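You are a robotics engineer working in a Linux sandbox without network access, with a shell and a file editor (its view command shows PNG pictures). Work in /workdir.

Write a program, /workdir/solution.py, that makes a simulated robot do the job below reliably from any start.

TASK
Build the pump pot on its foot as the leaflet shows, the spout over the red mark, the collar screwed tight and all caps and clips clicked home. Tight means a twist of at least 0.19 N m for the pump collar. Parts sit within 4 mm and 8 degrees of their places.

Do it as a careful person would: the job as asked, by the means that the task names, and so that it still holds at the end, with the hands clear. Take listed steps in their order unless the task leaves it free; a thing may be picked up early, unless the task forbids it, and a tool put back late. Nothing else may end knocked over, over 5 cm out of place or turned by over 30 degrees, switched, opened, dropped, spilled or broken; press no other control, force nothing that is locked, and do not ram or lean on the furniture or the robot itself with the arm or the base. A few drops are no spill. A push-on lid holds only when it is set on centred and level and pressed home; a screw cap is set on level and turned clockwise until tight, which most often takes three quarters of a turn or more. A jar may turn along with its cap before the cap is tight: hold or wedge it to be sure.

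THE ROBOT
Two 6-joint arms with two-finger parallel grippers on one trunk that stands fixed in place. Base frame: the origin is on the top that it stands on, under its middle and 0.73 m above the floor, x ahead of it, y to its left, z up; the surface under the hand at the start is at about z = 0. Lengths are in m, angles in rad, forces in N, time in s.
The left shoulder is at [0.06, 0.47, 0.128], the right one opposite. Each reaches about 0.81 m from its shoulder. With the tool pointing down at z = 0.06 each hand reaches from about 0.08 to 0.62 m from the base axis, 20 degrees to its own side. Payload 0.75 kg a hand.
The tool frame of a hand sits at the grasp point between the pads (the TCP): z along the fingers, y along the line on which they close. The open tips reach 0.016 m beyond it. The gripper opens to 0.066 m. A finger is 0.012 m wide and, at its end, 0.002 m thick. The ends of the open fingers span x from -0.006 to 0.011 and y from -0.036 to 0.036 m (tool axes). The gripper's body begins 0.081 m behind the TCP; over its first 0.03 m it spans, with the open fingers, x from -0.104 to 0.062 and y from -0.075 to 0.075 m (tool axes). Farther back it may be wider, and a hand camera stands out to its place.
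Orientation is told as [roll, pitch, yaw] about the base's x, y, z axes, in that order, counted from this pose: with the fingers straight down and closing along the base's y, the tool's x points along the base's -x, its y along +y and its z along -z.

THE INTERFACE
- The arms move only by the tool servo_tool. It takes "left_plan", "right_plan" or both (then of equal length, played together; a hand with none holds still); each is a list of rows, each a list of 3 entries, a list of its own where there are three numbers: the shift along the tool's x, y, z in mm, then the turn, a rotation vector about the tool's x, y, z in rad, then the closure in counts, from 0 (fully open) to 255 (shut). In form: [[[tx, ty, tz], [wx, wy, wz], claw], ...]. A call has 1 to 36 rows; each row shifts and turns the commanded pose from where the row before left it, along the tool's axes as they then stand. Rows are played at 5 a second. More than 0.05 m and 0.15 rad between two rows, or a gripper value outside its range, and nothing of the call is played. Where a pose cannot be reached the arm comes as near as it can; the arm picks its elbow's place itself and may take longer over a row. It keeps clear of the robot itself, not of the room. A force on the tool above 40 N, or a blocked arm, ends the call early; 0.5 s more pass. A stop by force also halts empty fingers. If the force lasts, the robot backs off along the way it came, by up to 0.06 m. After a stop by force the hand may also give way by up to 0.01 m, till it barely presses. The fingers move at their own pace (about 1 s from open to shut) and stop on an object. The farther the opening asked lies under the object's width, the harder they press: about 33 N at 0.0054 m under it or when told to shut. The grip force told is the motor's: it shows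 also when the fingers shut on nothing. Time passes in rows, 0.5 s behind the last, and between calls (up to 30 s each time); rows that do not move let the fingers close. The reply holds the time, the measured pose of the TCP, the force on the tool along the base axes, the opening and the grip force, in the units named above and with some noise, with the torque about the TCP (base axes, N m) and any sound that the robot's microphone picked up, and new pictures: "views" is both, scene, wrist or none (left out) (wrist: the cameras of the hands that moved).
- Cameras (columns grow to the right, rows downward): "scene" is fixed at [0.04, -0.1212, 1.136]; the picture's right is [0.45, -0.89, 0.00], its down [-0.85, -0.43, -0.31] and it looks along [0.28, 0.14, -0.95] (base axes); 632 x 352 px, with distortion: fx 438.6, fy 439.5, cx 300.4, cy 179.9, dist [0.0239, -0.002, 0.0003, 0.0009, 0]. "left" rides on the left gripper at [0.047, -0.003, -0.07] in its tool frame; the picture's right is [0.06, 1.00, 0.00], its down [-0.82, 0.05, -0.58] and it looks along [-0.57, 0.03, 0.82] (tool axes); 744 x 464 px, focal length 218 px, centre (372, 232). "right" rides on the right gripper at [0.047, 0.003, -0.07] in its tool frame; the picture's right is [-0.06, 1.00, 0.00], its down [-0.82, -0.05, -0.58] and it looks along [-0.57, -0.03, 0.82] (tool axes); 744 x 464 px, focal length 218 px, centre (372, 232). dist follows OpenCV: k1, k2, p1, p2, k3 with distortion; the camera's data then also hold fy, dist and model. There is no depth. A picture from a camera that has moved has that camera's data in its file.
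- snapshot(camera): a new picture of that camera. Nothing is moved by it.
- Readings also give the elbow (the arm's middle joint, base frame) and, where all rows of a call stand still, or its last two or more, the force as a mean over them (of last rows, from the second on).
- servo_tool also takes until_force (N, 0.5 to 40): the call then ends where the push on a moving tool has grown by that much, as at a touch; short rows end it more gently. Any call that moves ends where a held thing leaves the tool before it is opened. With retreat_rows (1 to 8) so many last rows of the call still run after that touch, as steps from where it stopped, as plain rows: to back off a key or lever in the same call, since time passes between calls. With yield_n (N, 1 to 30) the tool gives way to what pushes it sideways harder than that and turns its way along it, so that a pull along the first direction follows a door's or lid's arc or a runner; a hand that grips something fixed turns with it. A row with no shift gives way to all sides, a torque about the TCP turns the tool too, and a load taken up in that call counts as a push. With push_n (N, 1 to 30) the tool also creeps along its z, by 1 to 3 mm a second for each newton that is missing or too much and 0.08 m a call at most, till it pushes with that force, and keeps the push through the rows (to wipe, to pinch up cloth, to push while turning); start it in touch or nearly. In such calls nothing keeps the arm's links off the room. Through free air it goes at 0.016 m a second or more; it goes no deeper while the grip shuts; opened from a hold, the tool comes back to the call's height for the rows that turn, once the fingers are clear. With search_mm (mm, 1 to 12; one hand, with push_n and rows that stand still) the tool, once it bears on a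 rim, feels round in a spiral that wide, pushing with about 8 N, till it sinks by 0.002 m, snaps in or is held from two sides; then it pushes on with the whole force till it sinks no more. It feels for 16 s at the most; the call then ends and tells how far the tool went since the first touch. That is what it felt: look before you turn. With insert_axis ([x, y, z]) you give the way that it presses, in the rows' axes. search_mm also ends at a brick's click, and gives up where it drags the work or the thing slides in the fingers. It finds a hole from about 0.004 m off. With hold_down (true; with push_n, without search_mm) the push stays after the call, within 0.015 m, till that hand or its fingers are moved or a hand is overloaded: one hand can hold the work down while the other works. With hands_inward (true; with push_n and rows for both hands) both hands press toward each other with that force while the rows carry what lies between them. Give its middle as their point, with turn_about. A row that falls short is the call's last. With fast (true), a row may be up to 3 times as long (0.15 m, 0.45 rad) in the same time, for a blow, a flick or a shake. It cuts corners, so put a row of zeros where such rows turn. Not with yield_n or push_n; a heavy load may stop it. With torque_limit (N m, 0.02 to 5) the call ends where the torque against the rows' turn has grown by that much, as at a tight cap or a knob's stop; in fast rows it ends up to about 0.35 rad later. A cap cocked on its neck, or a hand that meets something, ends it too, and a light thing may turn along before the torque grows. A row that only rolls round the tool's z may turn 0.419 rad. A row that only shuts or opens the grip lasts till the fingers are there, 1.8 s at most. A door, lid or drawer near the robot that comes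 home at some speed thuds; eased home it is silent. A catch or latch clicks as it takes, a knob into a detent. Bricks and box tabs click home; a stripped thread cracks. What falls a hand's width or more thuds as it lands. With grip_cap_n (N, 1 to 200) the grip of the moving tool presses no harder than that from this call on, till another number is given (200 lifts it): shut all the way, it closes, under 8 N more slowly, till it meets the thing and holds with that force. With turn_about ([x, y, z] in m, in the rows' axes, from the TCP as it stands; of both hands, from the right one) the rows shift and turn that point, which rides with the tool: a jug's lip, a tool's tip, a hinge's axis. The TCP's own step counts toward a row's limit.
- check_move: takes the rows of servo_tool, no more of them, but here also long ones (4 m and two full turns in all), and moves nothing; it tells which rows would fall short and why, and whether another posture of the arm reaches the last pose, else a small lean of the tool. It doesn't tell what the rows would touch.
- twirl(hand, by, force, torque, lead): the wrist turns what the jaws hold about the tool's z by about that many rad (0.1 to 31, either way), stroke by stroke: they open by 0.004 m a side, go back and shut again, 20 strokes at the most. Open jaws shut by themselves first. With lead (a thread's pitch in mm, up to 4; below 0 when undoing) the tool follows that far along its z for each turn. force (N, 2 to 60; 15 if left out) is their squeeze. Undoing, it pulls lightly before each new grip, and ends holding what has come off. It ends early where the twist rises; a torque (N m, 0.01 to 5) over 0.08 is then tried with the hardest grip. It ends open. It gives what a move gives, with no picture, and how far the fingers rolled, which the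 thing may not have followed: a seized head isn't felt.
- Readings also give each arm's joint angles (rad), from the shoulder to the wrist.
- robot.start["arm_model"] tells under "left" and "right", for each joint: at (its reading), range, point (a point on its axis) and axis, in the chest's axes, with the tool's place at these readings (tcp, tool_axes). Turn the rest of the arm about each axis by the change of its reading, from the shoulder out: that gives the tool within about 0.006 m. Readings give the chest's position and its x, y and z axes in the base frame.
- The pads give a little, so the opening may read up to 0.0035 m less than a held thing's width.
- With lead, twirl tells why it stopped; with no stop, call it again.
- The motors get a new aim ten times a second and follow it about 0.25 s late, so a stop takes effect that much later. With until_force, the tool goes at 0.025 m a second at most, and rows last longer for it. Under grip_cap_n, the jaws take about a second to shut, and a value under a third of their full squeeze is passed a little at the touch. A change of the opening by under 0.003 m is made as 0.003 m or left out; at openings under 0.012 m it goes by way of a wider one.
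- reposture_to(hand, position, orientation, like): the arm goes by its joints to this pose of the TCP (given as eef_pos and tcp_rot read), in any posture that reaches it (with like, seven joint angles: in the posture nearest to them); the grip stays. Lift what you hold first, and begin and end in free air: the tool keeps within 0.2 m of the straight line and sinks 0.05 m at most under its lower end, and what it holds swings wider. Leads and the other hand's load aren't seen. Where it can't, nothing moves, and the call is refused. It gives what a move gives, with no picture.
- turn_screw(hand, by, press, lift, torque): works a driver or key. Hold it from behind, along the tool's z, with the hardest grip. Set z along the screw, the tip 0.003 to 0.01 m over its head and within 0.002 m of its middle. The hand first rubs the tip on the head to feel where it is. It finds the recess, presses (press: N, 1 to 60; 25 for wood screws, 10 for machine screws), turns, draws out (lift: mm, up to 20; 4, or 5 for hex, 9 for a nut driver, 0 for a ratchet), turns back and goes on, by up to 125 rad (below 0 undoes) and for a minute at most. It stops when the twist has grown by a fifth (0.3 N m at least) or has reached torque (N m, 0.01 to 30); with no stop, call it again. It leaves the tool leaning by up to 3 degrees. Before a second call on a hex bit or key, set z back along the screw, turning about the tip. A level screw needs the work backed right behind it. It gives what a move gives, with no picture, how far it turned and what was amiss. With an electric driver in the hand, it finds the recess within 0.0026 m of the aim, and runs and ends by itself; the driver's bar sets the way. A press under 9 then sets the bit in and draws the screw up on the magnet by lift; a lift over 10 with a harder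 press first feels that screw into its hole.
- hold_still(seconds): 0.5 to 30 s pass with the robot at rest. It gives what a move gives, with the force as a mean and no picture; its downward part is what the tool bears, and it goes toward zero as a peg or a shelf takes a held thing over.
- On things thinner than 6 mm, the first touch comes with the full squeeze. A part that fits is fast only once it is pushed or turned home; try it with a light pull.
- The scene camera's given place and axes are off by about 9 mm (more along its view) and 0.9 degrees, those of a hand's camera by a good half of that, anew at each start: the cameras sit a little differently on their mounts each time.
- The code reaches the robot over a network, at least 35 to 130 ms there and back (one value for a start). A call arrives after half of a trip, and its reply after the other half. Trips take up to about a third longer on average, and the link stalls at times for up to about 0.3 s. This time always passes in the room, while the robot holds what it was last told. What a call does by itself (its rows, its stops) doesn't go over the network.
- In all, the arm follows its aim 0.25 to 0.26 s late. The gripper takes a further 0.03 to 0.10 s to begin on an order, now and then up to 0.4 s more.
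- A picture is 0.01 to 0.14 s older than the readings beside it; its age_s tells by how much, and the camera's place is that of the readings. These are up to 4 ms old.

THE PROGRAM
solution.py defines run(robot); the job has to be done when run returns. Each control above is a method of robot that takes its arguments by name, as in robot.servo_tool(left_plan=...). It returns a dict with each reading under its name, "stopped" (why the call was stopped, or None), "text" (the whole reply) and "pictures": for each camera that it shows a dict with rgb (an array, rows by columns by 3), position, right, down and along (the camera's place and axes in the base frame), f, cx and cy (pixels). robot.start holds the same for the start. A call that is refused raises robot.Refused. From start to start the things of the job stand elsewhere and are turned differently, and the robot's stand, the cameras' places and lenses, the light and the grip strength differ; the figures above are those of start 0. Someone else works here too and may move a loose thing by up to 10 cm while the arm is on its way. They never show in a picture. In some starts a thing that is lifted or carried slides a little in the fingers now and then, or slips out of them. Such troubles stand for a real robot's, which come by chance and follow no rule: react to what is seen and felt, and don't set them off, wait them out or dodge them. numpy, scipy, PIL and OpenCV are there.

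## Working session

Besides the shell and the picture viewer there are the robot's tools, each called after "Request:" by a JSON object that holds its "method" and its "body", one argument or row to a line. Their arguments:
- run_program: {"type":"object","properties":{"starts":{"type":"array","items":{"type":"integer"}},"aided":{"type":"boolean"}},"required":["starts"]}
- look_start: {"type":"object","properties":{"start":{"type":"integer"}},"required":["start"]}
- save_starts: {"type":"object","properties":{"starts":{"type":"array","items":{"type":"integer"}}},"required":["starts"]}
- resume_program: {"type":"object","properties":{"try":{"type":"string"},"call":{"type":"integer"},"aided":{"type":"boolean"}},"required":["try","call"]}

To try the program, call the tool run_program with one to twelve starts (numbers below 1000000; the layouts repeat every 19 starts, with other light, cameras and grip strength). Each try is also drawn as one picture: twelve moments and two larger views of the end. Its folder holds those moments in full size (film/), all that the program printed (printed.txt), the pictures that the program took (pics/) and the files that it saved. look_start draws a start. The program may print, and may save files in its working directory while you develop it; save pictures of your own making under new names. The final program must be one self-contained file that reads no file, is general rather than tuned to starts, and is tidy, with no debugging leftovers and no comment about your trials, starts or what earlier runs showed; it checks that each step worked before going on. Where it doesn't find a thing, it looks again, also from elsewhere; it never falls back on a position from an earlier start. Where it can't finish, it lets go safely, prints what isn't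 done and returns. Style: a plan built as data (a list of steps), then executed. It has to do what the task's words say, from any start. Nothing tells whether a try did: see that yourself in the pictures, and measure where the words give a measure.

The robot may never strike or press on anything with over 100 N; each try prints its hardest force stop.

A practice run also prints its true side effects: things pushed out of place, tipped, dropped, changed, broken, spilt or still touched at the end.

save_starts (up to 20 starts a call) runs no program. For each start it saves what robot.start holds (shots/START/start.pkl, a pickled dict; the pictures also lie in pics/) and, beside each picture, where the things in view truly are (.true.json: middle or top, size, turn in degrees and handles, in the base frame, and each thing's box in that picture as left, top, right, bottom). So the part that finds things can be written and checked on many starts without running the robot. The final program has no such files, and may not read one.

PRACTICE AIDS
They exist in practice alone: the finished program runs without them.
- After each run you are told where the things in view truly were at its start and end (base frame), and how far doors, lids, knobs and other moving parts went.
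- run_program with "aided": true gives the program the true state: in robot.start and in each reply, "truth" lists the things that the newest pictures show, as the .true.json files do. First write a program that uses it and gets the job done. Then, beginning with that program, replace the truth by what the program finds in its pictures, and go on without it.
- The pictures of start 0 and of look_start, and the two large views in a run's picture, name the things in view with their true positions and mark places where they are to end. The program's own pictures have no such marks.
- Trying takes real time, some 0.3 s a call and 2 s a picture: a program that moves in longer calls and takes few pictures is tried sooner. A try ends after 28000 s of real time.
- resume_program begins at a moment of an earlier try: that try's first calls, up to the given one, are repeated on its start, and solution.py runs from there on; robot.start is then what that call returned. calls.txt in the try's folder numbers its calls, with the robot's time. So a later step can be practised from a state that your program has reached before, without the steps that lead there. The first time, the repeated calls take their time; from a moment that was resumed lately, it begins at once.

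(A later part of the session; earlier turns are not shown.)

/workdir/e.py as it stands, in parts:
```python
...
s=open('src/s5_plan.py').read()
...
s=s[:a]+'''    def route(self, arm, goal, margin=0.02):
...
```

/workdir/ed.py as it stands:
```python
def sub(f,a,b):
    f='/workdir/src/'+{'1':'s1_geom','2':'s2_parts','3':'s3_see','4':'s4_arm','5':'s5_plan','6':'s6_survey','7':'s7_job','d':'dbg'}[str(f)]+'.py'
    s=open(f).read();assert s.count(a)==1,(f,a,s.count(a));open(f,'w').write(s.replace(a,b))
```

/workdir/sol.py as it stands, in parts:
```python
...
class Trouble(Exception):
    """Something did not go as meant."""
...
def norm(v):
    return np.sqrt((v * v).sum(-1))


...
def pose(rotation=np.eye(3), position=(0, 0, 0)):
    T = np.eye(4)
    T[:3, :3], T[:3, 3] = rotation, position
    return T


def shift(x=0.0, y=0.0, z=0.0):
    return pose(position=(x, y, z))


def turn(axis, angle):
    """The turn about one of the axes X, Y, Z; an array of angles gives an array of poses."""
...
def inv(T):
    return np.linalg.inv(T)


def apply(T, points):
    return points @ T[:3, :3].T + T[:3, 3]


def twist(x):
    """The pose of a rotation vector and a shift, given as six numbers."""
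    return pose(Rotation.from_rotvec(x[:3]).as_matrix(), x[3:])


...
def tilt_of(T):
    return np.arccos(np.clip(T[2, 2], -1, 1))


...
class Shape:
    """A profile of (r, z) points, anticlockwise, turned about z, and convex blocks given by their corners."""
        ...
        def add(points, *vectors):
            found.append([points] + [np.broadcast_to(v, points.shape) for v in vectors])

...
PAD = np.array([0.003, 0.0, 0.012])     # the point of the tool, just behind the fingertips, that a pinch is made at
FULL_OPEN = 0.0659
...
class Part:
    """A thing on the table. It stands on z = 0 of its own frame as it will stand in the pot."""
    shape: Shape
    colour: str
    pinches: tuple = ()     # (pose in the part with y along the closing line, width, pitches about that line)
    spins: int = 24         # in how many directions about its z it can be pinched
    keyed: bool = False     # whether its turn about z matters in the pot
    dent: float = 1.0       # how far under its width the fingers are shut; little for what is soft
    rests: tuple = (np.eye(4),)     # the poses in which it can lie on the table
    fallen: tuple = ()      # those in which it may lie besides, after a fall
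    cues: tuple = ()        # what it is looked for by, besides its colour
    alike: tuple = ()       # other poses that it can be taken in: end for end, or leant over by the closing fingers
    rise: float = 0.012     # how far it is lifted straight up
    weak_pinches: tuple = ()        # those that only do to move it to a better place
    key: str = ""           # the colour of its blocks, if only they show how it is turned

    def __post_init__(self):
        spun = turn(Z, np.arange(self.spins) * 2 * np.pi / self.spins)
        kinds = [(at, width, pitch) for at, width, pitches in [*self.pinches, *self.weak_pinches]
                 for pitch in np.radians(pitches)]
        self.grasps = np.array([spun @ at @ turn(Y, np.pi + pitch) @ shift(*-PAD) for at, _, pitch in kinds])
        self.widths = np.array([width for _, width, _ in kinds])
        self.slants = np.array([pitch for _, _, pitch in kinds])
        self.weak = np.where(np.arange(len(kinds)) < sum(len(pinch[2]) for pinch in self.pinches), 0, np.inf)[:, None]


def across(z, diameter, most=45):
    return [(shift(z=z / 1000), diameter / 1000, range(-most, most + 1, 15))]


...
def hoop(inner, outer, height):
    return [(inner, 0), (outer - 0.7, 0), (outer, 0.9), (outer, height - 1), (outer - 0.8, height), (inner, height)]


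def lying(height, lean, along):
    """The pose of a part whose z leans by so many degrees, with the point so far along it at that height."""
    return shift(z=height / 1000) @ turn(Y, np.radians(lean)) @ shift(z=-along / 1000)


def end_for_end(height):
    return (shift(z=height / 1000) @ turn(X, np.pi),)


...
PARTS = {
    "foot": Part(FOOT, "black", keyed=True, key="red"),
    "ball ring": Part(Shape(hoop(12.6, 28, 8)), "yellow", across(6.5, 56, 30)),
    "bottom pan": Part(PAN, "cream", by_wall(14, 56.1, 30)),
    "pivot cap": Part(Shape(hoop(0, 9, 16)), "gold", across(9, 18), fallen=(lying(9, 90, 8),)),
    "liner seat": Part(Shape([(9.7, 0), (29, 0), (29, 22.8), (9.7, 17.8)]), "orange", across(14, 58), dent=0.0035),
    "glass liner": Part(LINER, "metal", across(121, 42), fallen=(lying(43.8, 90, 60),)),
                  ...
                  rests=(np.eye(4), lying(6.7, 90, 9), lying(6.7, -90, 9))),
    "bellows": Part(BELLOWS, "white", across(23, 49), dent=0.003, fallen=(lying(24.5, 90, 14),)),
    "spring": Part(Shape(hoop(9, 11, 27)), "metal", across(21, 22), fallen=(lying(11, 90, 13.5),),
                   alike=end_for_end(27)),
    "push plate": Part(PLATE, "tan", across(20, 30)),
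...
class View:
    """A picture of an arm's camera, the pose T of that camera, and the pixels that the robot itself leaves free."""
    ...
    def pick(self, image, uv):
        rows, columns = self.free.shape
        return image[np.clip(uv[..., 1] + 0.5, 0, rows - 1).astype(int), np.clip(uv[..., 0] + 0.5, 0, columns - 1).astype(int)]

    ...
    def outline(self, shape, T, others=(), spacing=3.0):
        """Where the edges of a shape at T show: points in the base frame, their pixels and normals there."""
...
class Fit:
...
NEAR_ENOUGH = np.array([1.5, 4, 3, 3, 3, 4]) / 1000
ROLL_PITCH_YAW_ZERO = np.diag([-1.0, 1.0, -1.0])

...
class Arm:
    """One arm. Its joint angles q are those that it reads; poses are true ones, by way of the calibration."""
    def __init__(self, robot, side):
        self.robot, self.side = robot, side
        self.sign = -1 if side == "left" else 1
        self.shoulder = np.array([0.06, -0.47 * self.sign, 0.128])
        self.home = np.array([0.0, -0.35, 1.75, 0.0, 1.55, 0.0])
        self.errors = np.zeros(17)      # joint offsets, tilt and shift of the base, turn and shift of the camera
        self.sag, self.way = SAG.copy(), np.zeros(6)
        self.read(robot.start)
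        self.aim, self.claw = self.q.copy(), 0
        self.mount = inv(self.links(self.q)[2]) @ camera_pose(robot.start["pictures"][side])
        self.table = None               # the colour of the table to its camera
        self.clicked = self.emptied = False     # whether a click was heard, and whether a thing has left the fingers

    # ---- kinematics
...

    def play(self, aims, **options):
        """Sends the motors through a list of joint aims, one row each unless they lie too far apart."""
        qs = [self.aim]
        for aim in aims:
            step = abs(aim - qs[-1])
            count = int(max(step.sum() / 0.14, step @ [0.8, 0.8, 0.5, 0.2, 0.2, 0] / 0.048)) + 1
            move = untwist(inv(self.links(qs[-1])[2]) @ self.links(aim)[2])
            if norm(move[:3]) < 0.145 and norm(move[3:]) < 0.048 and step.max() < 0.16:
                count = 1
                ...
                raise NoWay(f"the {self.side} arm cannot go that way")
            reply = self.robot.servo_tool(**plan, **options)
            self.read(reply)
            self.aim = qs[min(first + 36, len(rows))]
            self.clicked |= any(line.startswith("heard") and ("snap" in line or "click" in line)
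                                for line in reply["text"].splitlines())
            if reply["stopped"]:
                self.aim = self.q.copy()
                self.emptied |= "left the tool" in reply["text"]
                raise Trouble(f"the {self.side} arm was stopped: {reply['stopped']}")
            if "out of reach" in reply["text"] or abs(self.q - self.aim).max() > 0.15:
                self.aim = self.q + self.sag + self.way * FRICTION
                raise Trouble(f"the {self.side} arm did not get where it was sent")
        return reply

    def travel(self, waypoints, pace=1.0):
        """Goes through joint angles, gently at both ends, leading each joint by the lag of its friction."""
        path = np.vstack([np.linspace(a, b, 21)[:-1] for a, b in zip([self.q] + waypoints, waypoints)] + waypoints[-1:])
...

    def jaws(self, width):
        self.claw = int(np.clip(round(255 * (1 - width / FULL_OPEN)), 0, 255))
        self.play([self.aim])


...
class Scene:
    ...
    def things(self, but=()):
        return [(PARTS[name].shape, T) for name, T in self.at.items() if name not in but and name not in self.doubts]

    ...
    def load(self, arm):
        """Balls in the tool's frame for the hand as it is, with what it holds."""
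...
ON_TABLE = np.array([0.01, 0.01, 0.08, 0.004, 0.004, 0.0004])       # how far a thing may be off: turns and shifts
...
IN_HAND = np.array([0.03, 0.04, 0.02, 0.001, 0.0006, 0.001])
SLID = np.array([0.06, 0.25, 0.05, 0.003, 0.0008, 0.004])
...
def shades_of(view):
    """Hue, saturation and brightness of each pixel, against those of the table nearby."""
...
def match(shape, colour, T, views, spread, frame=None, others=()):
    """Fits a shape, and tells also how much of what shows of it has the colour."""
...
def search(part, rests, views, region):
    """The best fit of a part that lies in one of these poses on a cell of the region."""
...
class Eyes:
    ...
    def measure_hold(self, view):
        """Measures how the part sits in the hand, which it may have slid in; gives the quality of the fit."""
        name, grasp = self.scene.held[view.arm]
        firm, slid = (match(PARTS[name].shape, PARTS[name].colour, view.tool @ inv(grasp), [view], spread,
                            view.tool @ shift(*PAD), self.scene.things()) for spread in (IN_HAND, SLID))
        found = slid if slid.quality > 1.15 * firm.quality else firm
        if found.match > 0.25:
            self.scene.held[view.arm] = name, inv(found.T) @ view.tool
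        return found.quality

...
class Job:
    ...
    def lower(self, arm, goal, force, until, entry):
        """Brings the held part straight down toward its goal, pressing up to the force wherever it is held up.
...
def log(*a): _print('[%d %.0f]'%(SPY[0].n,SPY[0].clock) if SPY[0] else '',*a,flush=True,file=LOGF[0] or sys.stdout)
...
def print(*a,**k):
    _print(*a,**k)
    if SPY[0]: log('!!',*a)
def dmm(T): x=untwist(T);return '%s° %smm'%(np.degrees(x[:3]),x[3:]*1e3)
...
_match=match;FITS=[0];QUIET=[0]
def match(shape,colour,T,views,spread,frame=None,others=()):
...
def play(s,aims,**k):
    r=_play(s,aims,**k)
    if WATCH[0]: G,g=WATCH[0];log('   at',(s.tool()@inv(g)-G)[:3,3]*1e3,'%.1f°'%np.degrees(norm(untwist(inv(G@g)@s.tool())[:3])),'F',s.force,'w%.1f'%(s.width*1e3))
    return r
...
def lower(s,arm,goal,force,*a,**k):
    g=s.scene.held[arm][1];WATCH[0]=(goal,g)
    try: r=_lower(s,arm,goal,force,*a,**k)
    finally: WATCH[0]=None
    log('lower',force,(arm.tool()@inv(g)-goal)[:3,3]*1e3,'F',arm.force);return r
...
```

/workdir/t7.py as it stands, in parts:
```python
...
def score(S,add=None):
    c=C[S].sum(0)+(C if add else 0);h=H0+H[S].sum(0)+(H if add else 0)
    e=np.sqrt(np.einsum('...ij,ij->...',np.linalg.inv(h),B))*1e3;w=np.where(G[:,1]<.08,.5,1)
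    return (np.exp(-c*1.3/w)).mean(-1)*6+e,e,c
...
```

View /workdir/v/a.png

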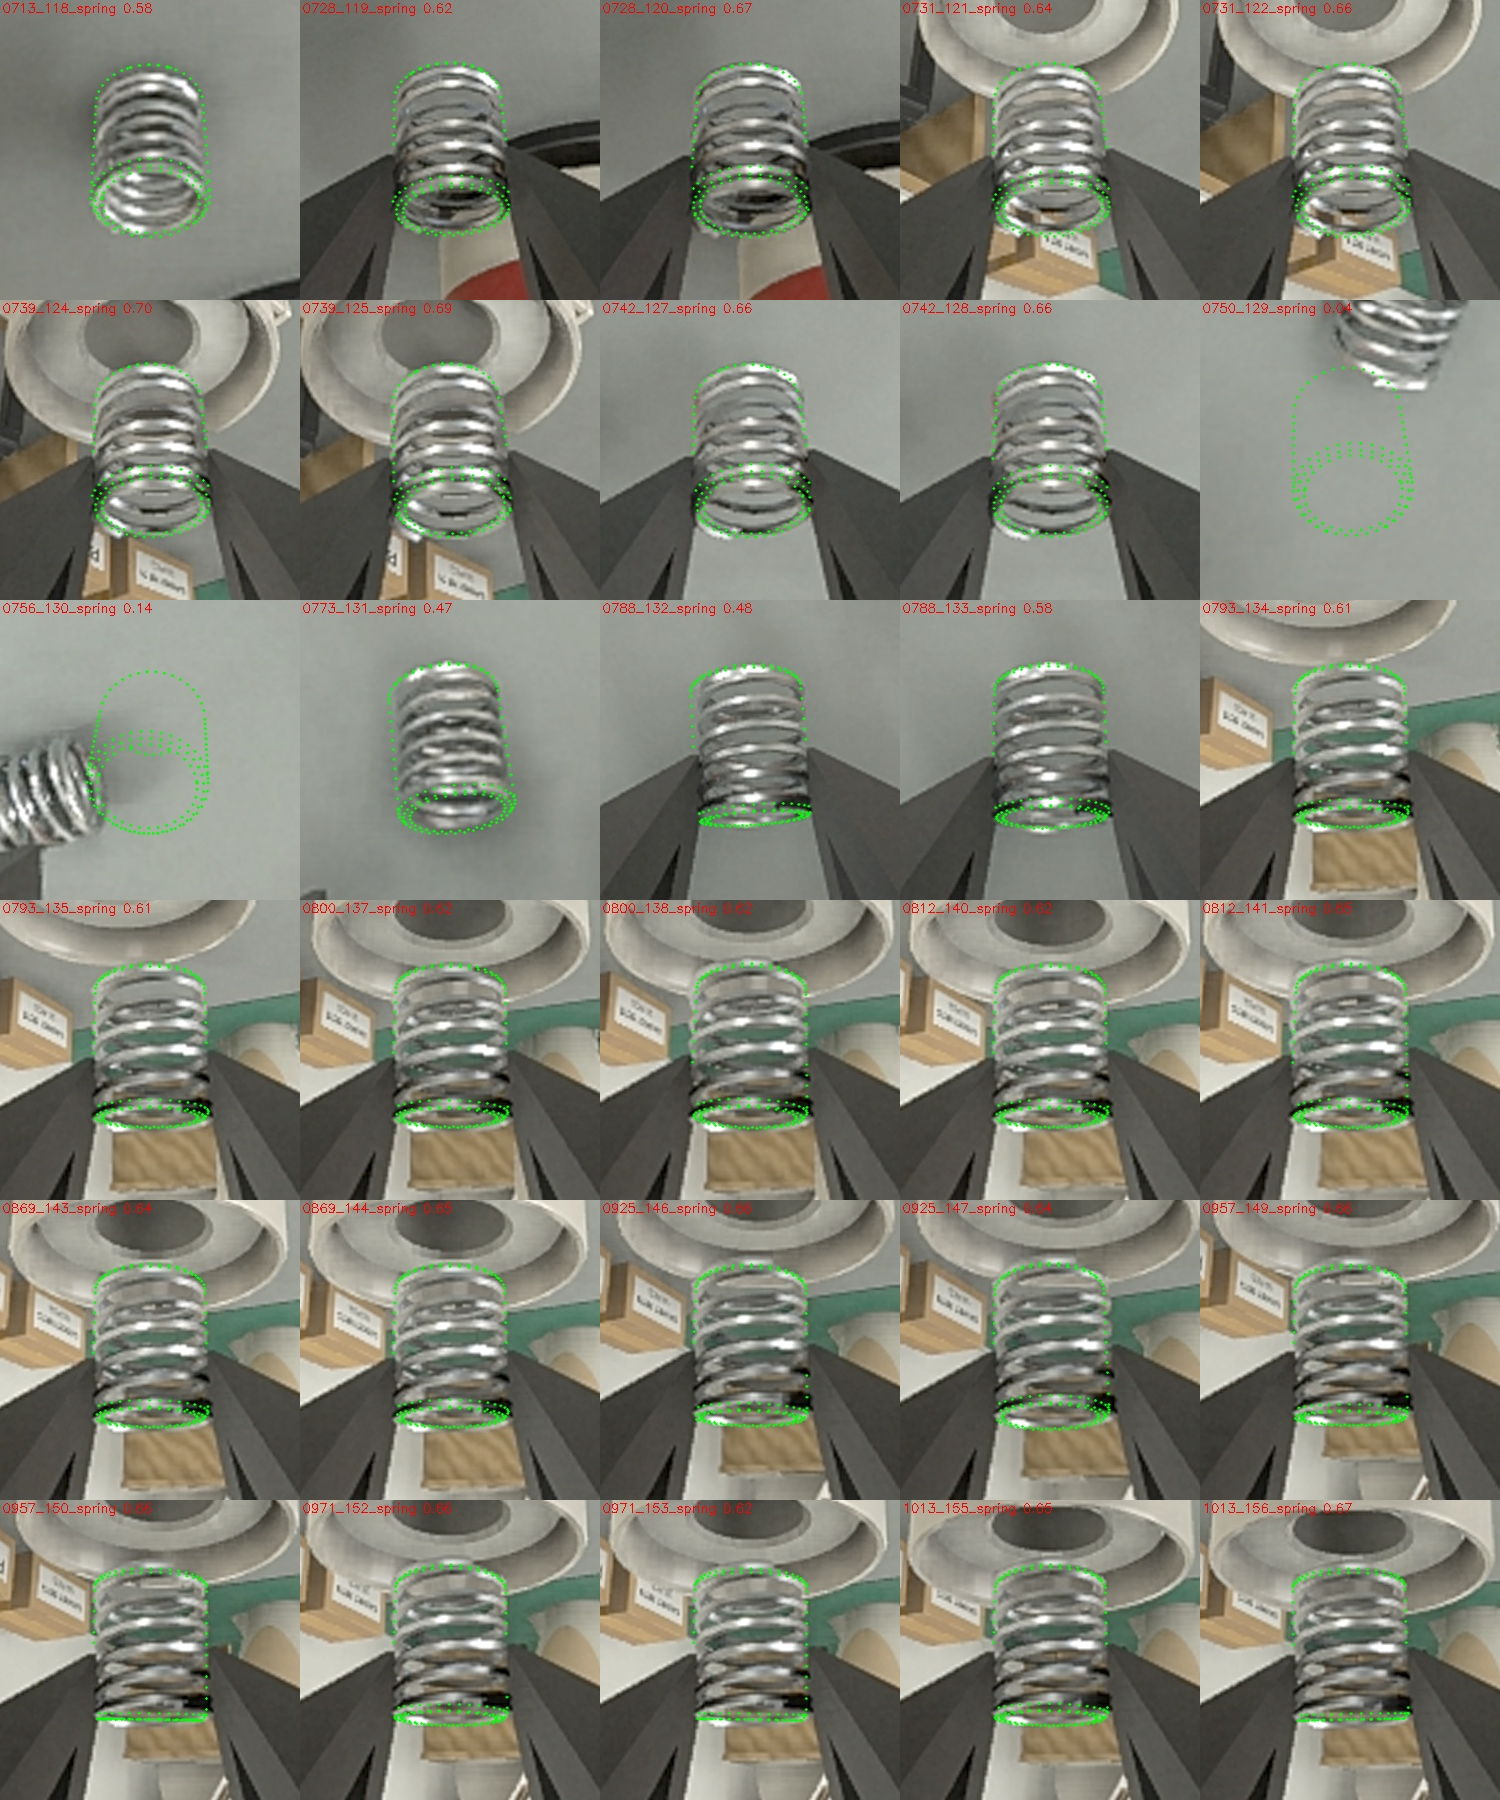

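```bash
cd /workdir; cat > t3.py <<'E'
# in-hand fit error against truth, relative to the pot's error in the same picture
import re,glob,sys,numpy as np
np.set_printoptions(precision=1,suppress=True,linewidth=200)
def vec(s): return np.array(re.findall(r'-?\d+\.?\d*',s),float)
out={}
for f in sorted(glob.glob('runs/%s*/log.txt'%sys.argv[1])):
    off=None;last=None;done=set()
    for l in open(f):
        m=re.search(r'\] fit sight (.*?) (hand)? m(\S+) c(\S+) n(\d+) .* mid \[(.*?)\] tilt (\S+) true \[(.*?)\] (\d+)',l)
        if not m: continue
        e=vec(m[6])-vec(m[8])
        if m[2]:
            if last is None or last[0]!=l.split()[0]: last=(l.split()[0],m[1],e,m[3],m[4],m[7],m[9])
        elif last and last[0]==l.split()[0]:
            if (last[1]) not in done: out.setdefault(last[1],[]).append('%s(%s)'%(last[2]-e,f.split('start')[1].split('/')[0]+('!' if int(m[5])<30 else '')));done.add(last[1])
for k,v in out.items(): print(k,*v)
E
python t3.py 030
```

```text
ball ring [-0.1  0.2 -0.3](0) [-0.2 -0.7  0.1](1) [-0.6  0.5  0.9](3) [ 0.5 -0.4  0.4](7) [-0.4  0.1  0.6](9)
bottom pan [-0.2  0.2 -0.4](0) [ 0.6 -0.7 -0.7](1) [ 0.   0.4 -0.4](3) [ 0.3 -0.9 -0.2](7) [-0.1  0.   0.2](9)
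pivot cap [ 0.  -0.6 -0.7](0) [ 0.1 -0.3  0. ](1) [ 0.4  0.  -0.6](3) [ 0.7  0.5 -0.5](7) [ 0.3  0.3 -0.7](9)
liner seat [ 1.3 -1.9 -1.3](0) [ 0.4 -0.3 -0.8](1) [ 1.  -1.4 -1.8](3)
glass liner [ 1.1 -0.5 -1.7](0) [-0.2  0.8 -1.4](1) [ 0.   0.4 -0.1](3)
steel jacket [ 2.7 -0.4 -0.7](0) [ 1.4  0.7 -1.7](1) [ 0.6  0.7 -0.8](3)
trim band [-0.1 -1.2 -3.3](0) [ 0.7 -0.3  2. ](1) [-0.6 -0.4  0.5](3)
neck seal [-0.2 -0.3  1.2](1) [-0.6  0.1  0.3](3)
shoulder [ 0.3 -1.5  0.5](1!) [-0.6 -1.8  0.8](3!)
riser tube [ 1.2  0.3 -1. ](1) [-1.  -1.2 -0.3](3!)
spout [ 0.4  0.3 -0.1](1)
bellows [ 0.8  0.2 -0.6](1)
spring [ 2.2  3.5 -3.8](1)
```

```bash
cd /workdir
cat > e.py <<'E'
from ed import sub
sub(3,'''    colour: float = 0.0     # the share of them that have the part's colour
''','''    swell: float = 0.0      # by how many pixels the outline shows wider than the shape's
    colour: float = 0.0     # the share of them that have the part's colour
''')
sub(3,'''    about its middle. Many guesses are drawn to the edges together, and the best one is kept.
''','''    about its middle. Many guesses are drawn to the edges together, and the best one is kept. The outline may also
    swell a little, as blur makes it, so that the size that a thing shows in does not count for too much.
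''')
sub(3,'''    spread, state, result = np.array(spread, float), np.zeros(6), Fit(T)
''','''    spread, state, result = np.r_[spread, SWELL], np.zeros(7), Fit(T)
''')
sub(3,'''        moved = frame @ twist(state * spread)
        seen = [(view, *view.outline(shape, moved @ inv(frame) @ T, others, 4.5 if guesses > 1 else 3.0)[:3])
                for view in views]
        seen = [entry for entry in seen if len(entry[1]) > 3]
''','''        moved, swell = frame @ twist((state * spread)[:6]), state[6] * SWELL
        seen = [(view, *view.outline(shape, moved @ inv(frame) @ T, others, 4.5 if guesses > 1 else 3.0))
                for view in views]
        seen = [(view, points, uv + swell * rim[:, None] * normals, normals, rim)
                for view, points, uv, normals, rim in seen if len(points) > 3]
''')
sub(3,'''for view, points, _, normals in seen]) @ frame[:3, :3]''','''for view, points, _, normals, _ in seen]) @ frame[:3, :3]''')
sub(3,'''        J = np.c_[np.cross(levers, slopes), slopes] * spread
''','''        J = np.c_[np.cross(levers, slopes), slopes, np.concatenate([entry[4] for entry in seen])] * spread
''')
sub(3,'''for view, _, uv, n in seen)))''','''for view, _, uv, n, _ in seen)))''')
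sub(3,'(guesses, 6))','(guesses, 7))')
sub(3,'.reshape(-1, 36), np','.reshape(-1, 49), np')
sub(3,'.reshape(-1, 6, 6) * gain + np.eye(6),','.reshape(-1, 7, 7) * gain + np.eye(7),')
sub(3,'''        result = Fit(frame @ twist(state * spread) @ inv(frame) @ T, weight[score.argmax()].mean(), len(J))
''','''        result = Fit(frame @ twist((state * spread)[:6]) @ inv(frame) @ T, weight[score.argmax()].mean(), len(J),
                     state[6] * SWELL)
''')
sub(3,'''SPHERE = ''','''SWELL = 0.5     # pixels
SPHERE = ''')
E
python e.py; cat src/s[0-9]*.py src/dbg.py > sol.py
cat > rp.py <<'E'
# replay of saved fits
import sol,pickle,glob,cv2,numpy as np,os
from sol import *
def arm_of(d):
    a=Arm.__new__(Arm);a.side=d['side'];a.sign=-1 if a.side=='left' else 1;a.shoulder=np.array([.06,-.47*a.sign,.128]);a.errors=d['errors'];a.mount=d['mount'];a.table=d['table'];a.q=d['q'];a.width=d['width'];return a
def view_of(folder,d):
    return View(dict(rgb=cv2.imread(folder+'/v%s.png'%d['tag']),f=d['f'],cx=d['centre'][0]+.5,cy=d['centre'][1]+.5),arm_of(d),d['balls'])
def loadfit(p):
    n,T,vs,spread,frame,others,R,t=pickle.load(open(p,'rb'))
    return n,T,[view_of(os.path.dirname(p),d) for d in vs],spread,frame,[(PARTS[k].shape,a) for k,a in others if k in PARTS],R,t
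E
cat > t4.py <<'E'
from rp import *
out={}
for p in sorted(glob.glob('runs/030*/fits/*.pkl')):
    n,T,vs,spread,frame,others,R,t=pickle.load(open(p,'rb'))
    if n=='?' or frame is not None or len(vs)>1 or not np.allclose(spread,ON_TABLE): continue
    n,T,vs,spread,frame,others,R,t=loadfit(p)
    r=sol._match(PARTS[n].shape,PARTS[n].colour,T,vs,spread,frame,others)
    if r.quality>.3: out.setdefault(n,[]).append('%.2f'%(r.swell*norm(apply(T,PARTS[n].shape.middle)-vs[0].T[:3,3])/vs[0].f*1e3))
for k,v in out.items(): print(k,*v)
E
python t4.py
```

```text
ball ring -0.20 -0.14 -0.12 -0.12 -0.14
bottom pan 0.15 0.26 0.25 0.15 0.25
pivot cap -0.16 -0.18 -0.10 -0.15 -0.11
liner seat 0.06 0.03 -0.00 0.00 -0.04 -0.04 -0.14 -0.11 -0.09 -0.07 -0.09 0.01
glass liner -0.27 -0.35 -0.23
steel jacket -0.51 0.07 -0.31 -0.15 -0.35
trim band -0.17 -0.19 -0.32 -0.32 -0.33
neck seal 0.14 0.11
shoulder -0.17 0.01
riser tube 0.17 -0.21 -0.18 0.00
spout 0.13 -0.12 0.21 0.14 0.30
bellows 0.07
spring -0.99 -0.79
```

```bash
cd /workdir; cat > t5.py <<'E'
from rp import *
fs=sorted(glob.glob('runs/030_start1/fits/*spring.pkl'))
for r0,z0,c in((11,0,.8),(10.5,.8,1),(10.3,1,1),(10.3,.5,1.2),(10.0,1,1)):
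    S=Shape([(r0-2,z0),(r0-c,z0),(r0,z0+c),(r0,27-z0-c),(r0-c,27-z0),(r0-2,27-z0)]);print(r0,z0,c)
    for p in [fs[k] for k in(0,1,2,11,12,13)]:
        n,T,vs,spread,frame,others,R,t=loadfit(p)
        r=sol._match(S,'metal',T,vs,spread,frame,others);F=pose(position=apply(T,S.middle)) if frame is None else frame
        print('  ',p[-20:],'q%.2f sw%.2f'%(r.quality,r.swell),dmm(inv(F)@r.T@inv(T)@F),apply(r.T,S.middle)*1e3-np.array(t['centre'])*1e3)
E
python t5.py
```

```text
11 0 0.8
   /0713_118_spring.pkl q0.67 sw-1.26 [-0.2  0.5  0.1]° [ 1.7 -0.5 -0.3]mm [ 5.4 -0.9 -1.1]
   /0728_119_spring.pkl q0.65 sw-0.39 [ 0.9 -1.  -0.2]° [-1.9  0.1  2.7]mm [ 4.8  1.6 -2.4]
   /0728_120_spring.pkl q0.66 sw0.05 [ 1.  -8.2 -0.2]° [-2.5  0.5  5.1]mm [ 4.4  4.3 -4.2]
   /0773_131_spring.pkl q0.63 sw-1.15 [-0.2  0.1  1. ]° [-1.2 -0.4 -0.4]mm [ 3.7 -1.  -0.3]
   /0788_132_spring.pkl q0.57 sw-1.09 [ 0.1 -0.2 -0. ]° [-0.8  0.   2.7]mm [ 5.1 -1.2 -2.1]
   /0788_133_spring.pkl q0.59 sw-0.44 [-1.  -3.5  0.8]° [-1.8 -0.5  5.3]mm [ 5.9 -0.5 -5. ]
10.5 0.8 1
   /0713_118_spring.pkl q0.74 sw-1.07 [-0.1  0.1  0. ]° [ 1.2  0.  -0. ]mm [ 4.9 -0.4 -0.8]
   /0728_119_spring.pkl q0.66 sw-0.37 [-0.7  0.2  0.2]° [-0.9  0.1  0.1]mm [ 4.6 -0.7 -0.6]
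   /0728_120_spring.pkl q0.66 sw0.08 [ 0.7 -8.4 -0.2]° [-2.   0.1  3.2]mm [ 4.8  3.  -2.8]
   /0773_131_spring.pkl q0.67 sw-0.57 [ 0.1 -0.1  1. ]° [-0.9  0.3 -0.2]mm [ 4.  -0.3 -0.2]
   /0788_132_spring.pkl q0.61 sw-0.53 [-1.6 -1.1  0.7]° [ 0.8 -0.2  0.7]mm [ 4.3 -1.2  0.3]
   /0788_133_spring.pkl q0.61 sw-0.48 [-1.5 -1.   1.1]° [ 0.7 -0.3  0.9]mm [ 4.3 -1.1  0. ]
10.3 1 1
   /0713_118_spring.pkl q0.73 sw-1.04 [ 0.4  0.2 -0. ]° [ 0.9 -2.1  0.1]mm [ 4.7 -2.5 -0.7]
   /0728_119_spring.pkl q0.67 sw-0.17 [-1.2  0.7  0.3]° [-0.7  0.1 -0.1]mm [ 4.6 -1.1 -0.6]
   /0728_120_spring.pkl q0.66 sw0.03 [ 1.3 -8.6 -0.4]° [-1.2  0.1  1.6]mm [ 4.9  1.4 -1.8]
   /0773_131_spring.pkl q0.67 sw-0.30 [ 0.2 -0.1  1.1]° [-1.   0.2  0. ]mm [ 3.9 -0.3  0.1]
   /0788_132_spring.pkl q0.58 sw-0.33 [-1.3 -0.8  0.6]° [ 1.2 -0.2 -0. ]mm [ 4.  -1.3  1.1]
   /0788_133_spring.pkl q0.57 sw-0.35 [-0.8  1.9  0.6]° [ 0.7 -0.1  1.6]mm [ 4.7 -0.7 -0.1]
10.3 0.5 1.2
   /0713_118_spring.pkl q0.70 sw-0.37 [-0.3 -0.3  0. ]° [ 1.4 -1.1  0.2]mm [ 5.1 -1.5 -0.6]
   /0728_119_spring.pkl q0.69 sw-0.60 [ 0.2  0.3 -0. ]° [-0.9  0.5  0.5]mm [ 4.3 -0.6 -1. ]
   /0728_120_spring.pkl q0.71 sw-0.66 [-0.1  0.5  0.1]° [-1.4  0.7  1.5]mm [ 4.1  0.4 -1.5]
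   /0773_131_spring.pkl q0.64 sw-0.29 [-0.1  0.1  2.2]° [-1.3 -1.  -0.2]mm [ 3.5 -1.6 -0.2]
   /0788_132_spring.pkl q0.59 sw-0.47 [-1.8 -1.2  0.8]° [ 0.6 -0.4  1.6]mm [ 4.5 -0.8 -0.6]
   /0788_133_spring.pkl q0.57 sw-0.50 [-1.4 -3.3  1. ]° [ 1.  -0.5  0.3]mm [ 3.9 -1.2  0.4]
10.0 1 1
   /0713_118_spring.pkl q0.70 sw-0.52 [ 0.3  0.1 -0.1]° [ 1.2 -0.3 -0. ]mm [ 5.  -0.7 -0.8]
   /0728_119_spring.pkl q0.67 sw-0.08 [-1.6 -0.1  0.4]° [-0.1 -0.  -1. ]mm [ 4.6 -2.  -0.1]
   /0728_120_spring.pkl q0.66 sw-0.36 [-0.5 -8.6  0.2]° [-0.3  0.4  0.3]mm [ 4.3  0.1 -1.1]
   /0773_131_spring.pkl q0.66 sw0.00 [ 0.1 -0.1  0.6]° [-1.   0.3  0.1]mm [ 3.8 -0.3  0.1]
   /0788_132_spring.pkl q0.58 sw-0.13 [-1.4 -1.1  0.6]° [ 1.5 -0.3 -0.5]mm [ 3.8 -1.3  1.5]
   /0788_133_spring.pkl q0.59 sw-0.28 [-1.6 -1.3  1.1]° [ 1.8 -0.2 -1. ]mm [ 3.7 -1.4  2.1]
```

```bash
cd /workdir; grep -l "seat" runs/0[012]*/log.txt runs/0[012]*/printed.txt 2>/dev/null | head -20; grep -h -A14 "liner seat" runs/01[2-7]*/log.txt runs/01[2-7]*/printed.txt 2>/dev/null | grep -i "jaws\|width\|grip" | cut -c1-160 | head -20; ls runs/030_start7; sed -n 190,196p runs/030_start7/calls.txt
```

```text
runs/012_start1/log.txt
runs/019_start1/log.txt
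[110 148] jaws left 65.9
[119 160] jaws left 50.4
[137 180] jaws left 58.7
[140 184] jaws left 58.7
[148 200] jaws left 40.9
calls.txt
ck_0.pkl
ck_1.pkl
ck_2.pkl
ck_3.pkl
film
film.png
fits
log.txt
pics
printed.txt
solution.py
190 253.9 s check_move
191 255.7 s servo_tool
192 256.5 s servo_tool
193 257.3 s servo_tool
194 258.9 s servo_tool
195 259.7 s servo_tool
196 261.0 s servo_tool
```

```bash
cd /workdir; cat > e.py <<'E'
from ed import sub
# parts
sub(2,'''    dent: float = 1.0       # how far under its width the fingers are shut; little for what is soft
''','''    squeeze: float = 200    # the most force that it is held with; little for what is soft
''')
sub(2,'dent=0.0035)','squeeze=9)')
sub(2,'dent=0.003,','squeeze=12,')
sub(2,'''    "spring": Part(Shape(hoop(9, 11, 27)), "metal", across(21, 22), fallen=(lying(11, 90, 13.5),),
                   alike=end_for_end(27)),''','''    "spring": Part(SPRING, "metal", across(21, 21.4), fallen=(lying(10.7, 90, 13.5),), alike=end_for_end(27)),''')
sub(2,'''PLATE = ''','''SPRING = Shape([(8.3, 0.7), (9.1, 0.7), (10.3, 1.9), (10.3, 25.1), (9.1, 26.3), (8.3, 26.3)])
PLATE = ''')
# arm
sub(4,'''        self.clicked = self.emptied = False     # whether a click was heard, and whether a thing has left the fingers
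''','''        self.clicked = False            # whether a click was heard
''')
sub(4,'def play(self, aims, **options):','def play(self, aims, again=4, **options):')
sub(4,'''                self.emptied |= "left the tool" in reply["text"]
                raise Trouble(f"the {self.side} arm was stopped: {reply['stopped']}")
''','''                if "left the tool" not in reply["text"] or not again:
                    raise Trouble(f"the {self.side} arm was stopped: {reply['stopped']}")
                self.play([self.aim], again // 2)       # a soft part may only seem to have left: the width tells
                return self.play(qs[min(norm(qs - self.q).argmin() + 1, len(rows)):], again - 1, **options)
''')
sub(4,'''                raise Trouble(f"the {self.side} arm did not get where it was sent")
''','''                raise Trouble(f"the {self.side} arm did not get where it was sent")
            if self.claw == SHUT and self.width < EMPTY:
                self.claw -= 1
                raise Trouble(f"the {self.side} hand is empty")
''')
sub(4,'''    def jaws(self, width):
        self.claw = int(np.clip(round(255 * (1 - width / FULL_OPEN)), 0, 255))
        self.play([self.aim])''','''    def jaws(self, width, squeeze=200):
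        self.claw = int(np.clip(round(SHUT * (1 - width / FULL_OPEN)), 0, SHUT))
        self.play([self.aim], grip_cap_n=squeeze)''')
sub(4,'''ROLL_PITCH_YAW_ZERO =''','''SHUT, EMPTY = 255, 0.0013        # the closure of a grip, and the width under which it holds nothing
ROLL_PITCH_YAW_ZERO =''')
# eyes
sub(6,'''        firm, slid = (match(PARTS[name].shape, PARTS[name].colour, view.tool @ inv(grasp), [view], spread,
                            view.tool @ shift(*PAD), self.scene.things()) for spread in (IN_HAND, SLID))
        found =''','''        pad = view.tool @ shift(*PAD)

        def swung(angle, spread=SLID):
            T = pad @ turn(Y, angle) @ inv(grasp @ shift(*PAD))
            return match(PARTS[name].shape, PARTS[name].colour, T, [view], spread, pad, self.scene.things())

        firm, slid = swung(0, IN_HAND), swung(0)
        if slid.quality < 0.45:
            slid = max(slid, *map(swung, (-0.6, -0.4, -0.2, 0.2, 0.4, 0.6)), key=lambda found: found.quality)
        found =''')
E
python e.py; cat src/s[0-9]*.py src/dbg.py > sol.py
cat > t5.py <<'E'
from rp import *
import sys
# bellows colour in hand, and swung band
for p in sorted(glob.glob('runs/030_start1/fits/*bellows.pkl')):
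    n,T,vs,spread,frame,others,R,t=loadfit(p);v=vs[0]
    _,uv,nn,_=v.outline(PARTS[n].shape,R,others);s=v.pick(shades_of(v),uv-nn*2).astype(float)
    print(p[-22:],np.percentile(s,[10,50,90],0).T.round(2).tolist())
for p in ['runs/030_start0/fits/0427','runs/030_start0/fits/0465','runs/030_start1/fits/0337','runs/030_start1/fits/0374']:
    n,T,vs,spread,frame,others,R,t=loadfit(sorted(glob.glob(p+'*band.pkl'))[0])
    print(t['tilt'],[(round(r.quality,2),round(np.degrees(tilt_of(r.T)))) for a in(-.6,-.4,-.2,0,.2,.4,.6) for r in [sol._match(PARTS[n].shape,'red',frame@turn(Y,a)@inv(frame)@T,vs,SLID,frame,others)]])
E
python t5.py
```

```text
s/0676_110_bellows.pkl [[-13.16, 5.44, 38.33], [0.03, 0.04, 0.04], [0.19, 0.37, 0.48]]
s/0691_111_bellows.pkl [[-34.92, -8.73, 30.98], [0.03, 0.04, 0.06], [-0.19, 0.06, 0.35]]
s/0691_112_bellows.pkl [[-34.92, -8.73, 30.98], [0.03, 0.04, 0.06], [-0.19, 0.06, 0.35]]
s/0694_113_bellows.pkl [[-41.08, -11.95, 29.41], [0.03, 0.04, 0.06], [-0.28, 0.01, 0.28]]
s/0694_114_bellows.pkl [[-41.08, -11.95, 29.41], [0.03, 0.04, 0.06], [-0.28, 0.01, 0.28]]
s/0709_116_bellows.pkl [[-28.28, -2.73, 14.24], [0.03, 0.04, 0.05], [0.16, 0.29, 0.41]]
s/0709_117_bellows.pkl [[-28.28, -2.73, 14.24], [0.03, 0.04, 0.05], [0.16, 0.29, 0.41]]
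27 [(np.float64(0.67), 27), (np.float64(0.67), 27), (np.float64(0.21), 19), (np.float64(0.2), 13), (np.float64(0.09), 1), (np.float64(0.07), 4), (np.float64(0.04), 26)]
25 [(np.float64(0.69), 25), (np.float64(0.69), 25), (np.float64(0.23), 14), (np.float64(0.21), 12), (np.float64(0.11), 2), (np.float64(0.06), 10), (np.float64(0.05), 21)]
32 [(np.float64(0.69), 33), (np.float64(0.69), 33), (np.float64(0.69), 33), (np.float64(0.16), 10), (np.float64(0.18), 1), (np.float64(0.14), 20), (np.float64(0.09), 24)]
21 [(np.float64(0.68), 21), (np.float64(0.68), 21), (np.float64(0.66), 20), (np.float64(0.25), 12), (np.float64(0.26), 4), (np.float64(0.21), 2), (np.float64(0.13), 22)]
```

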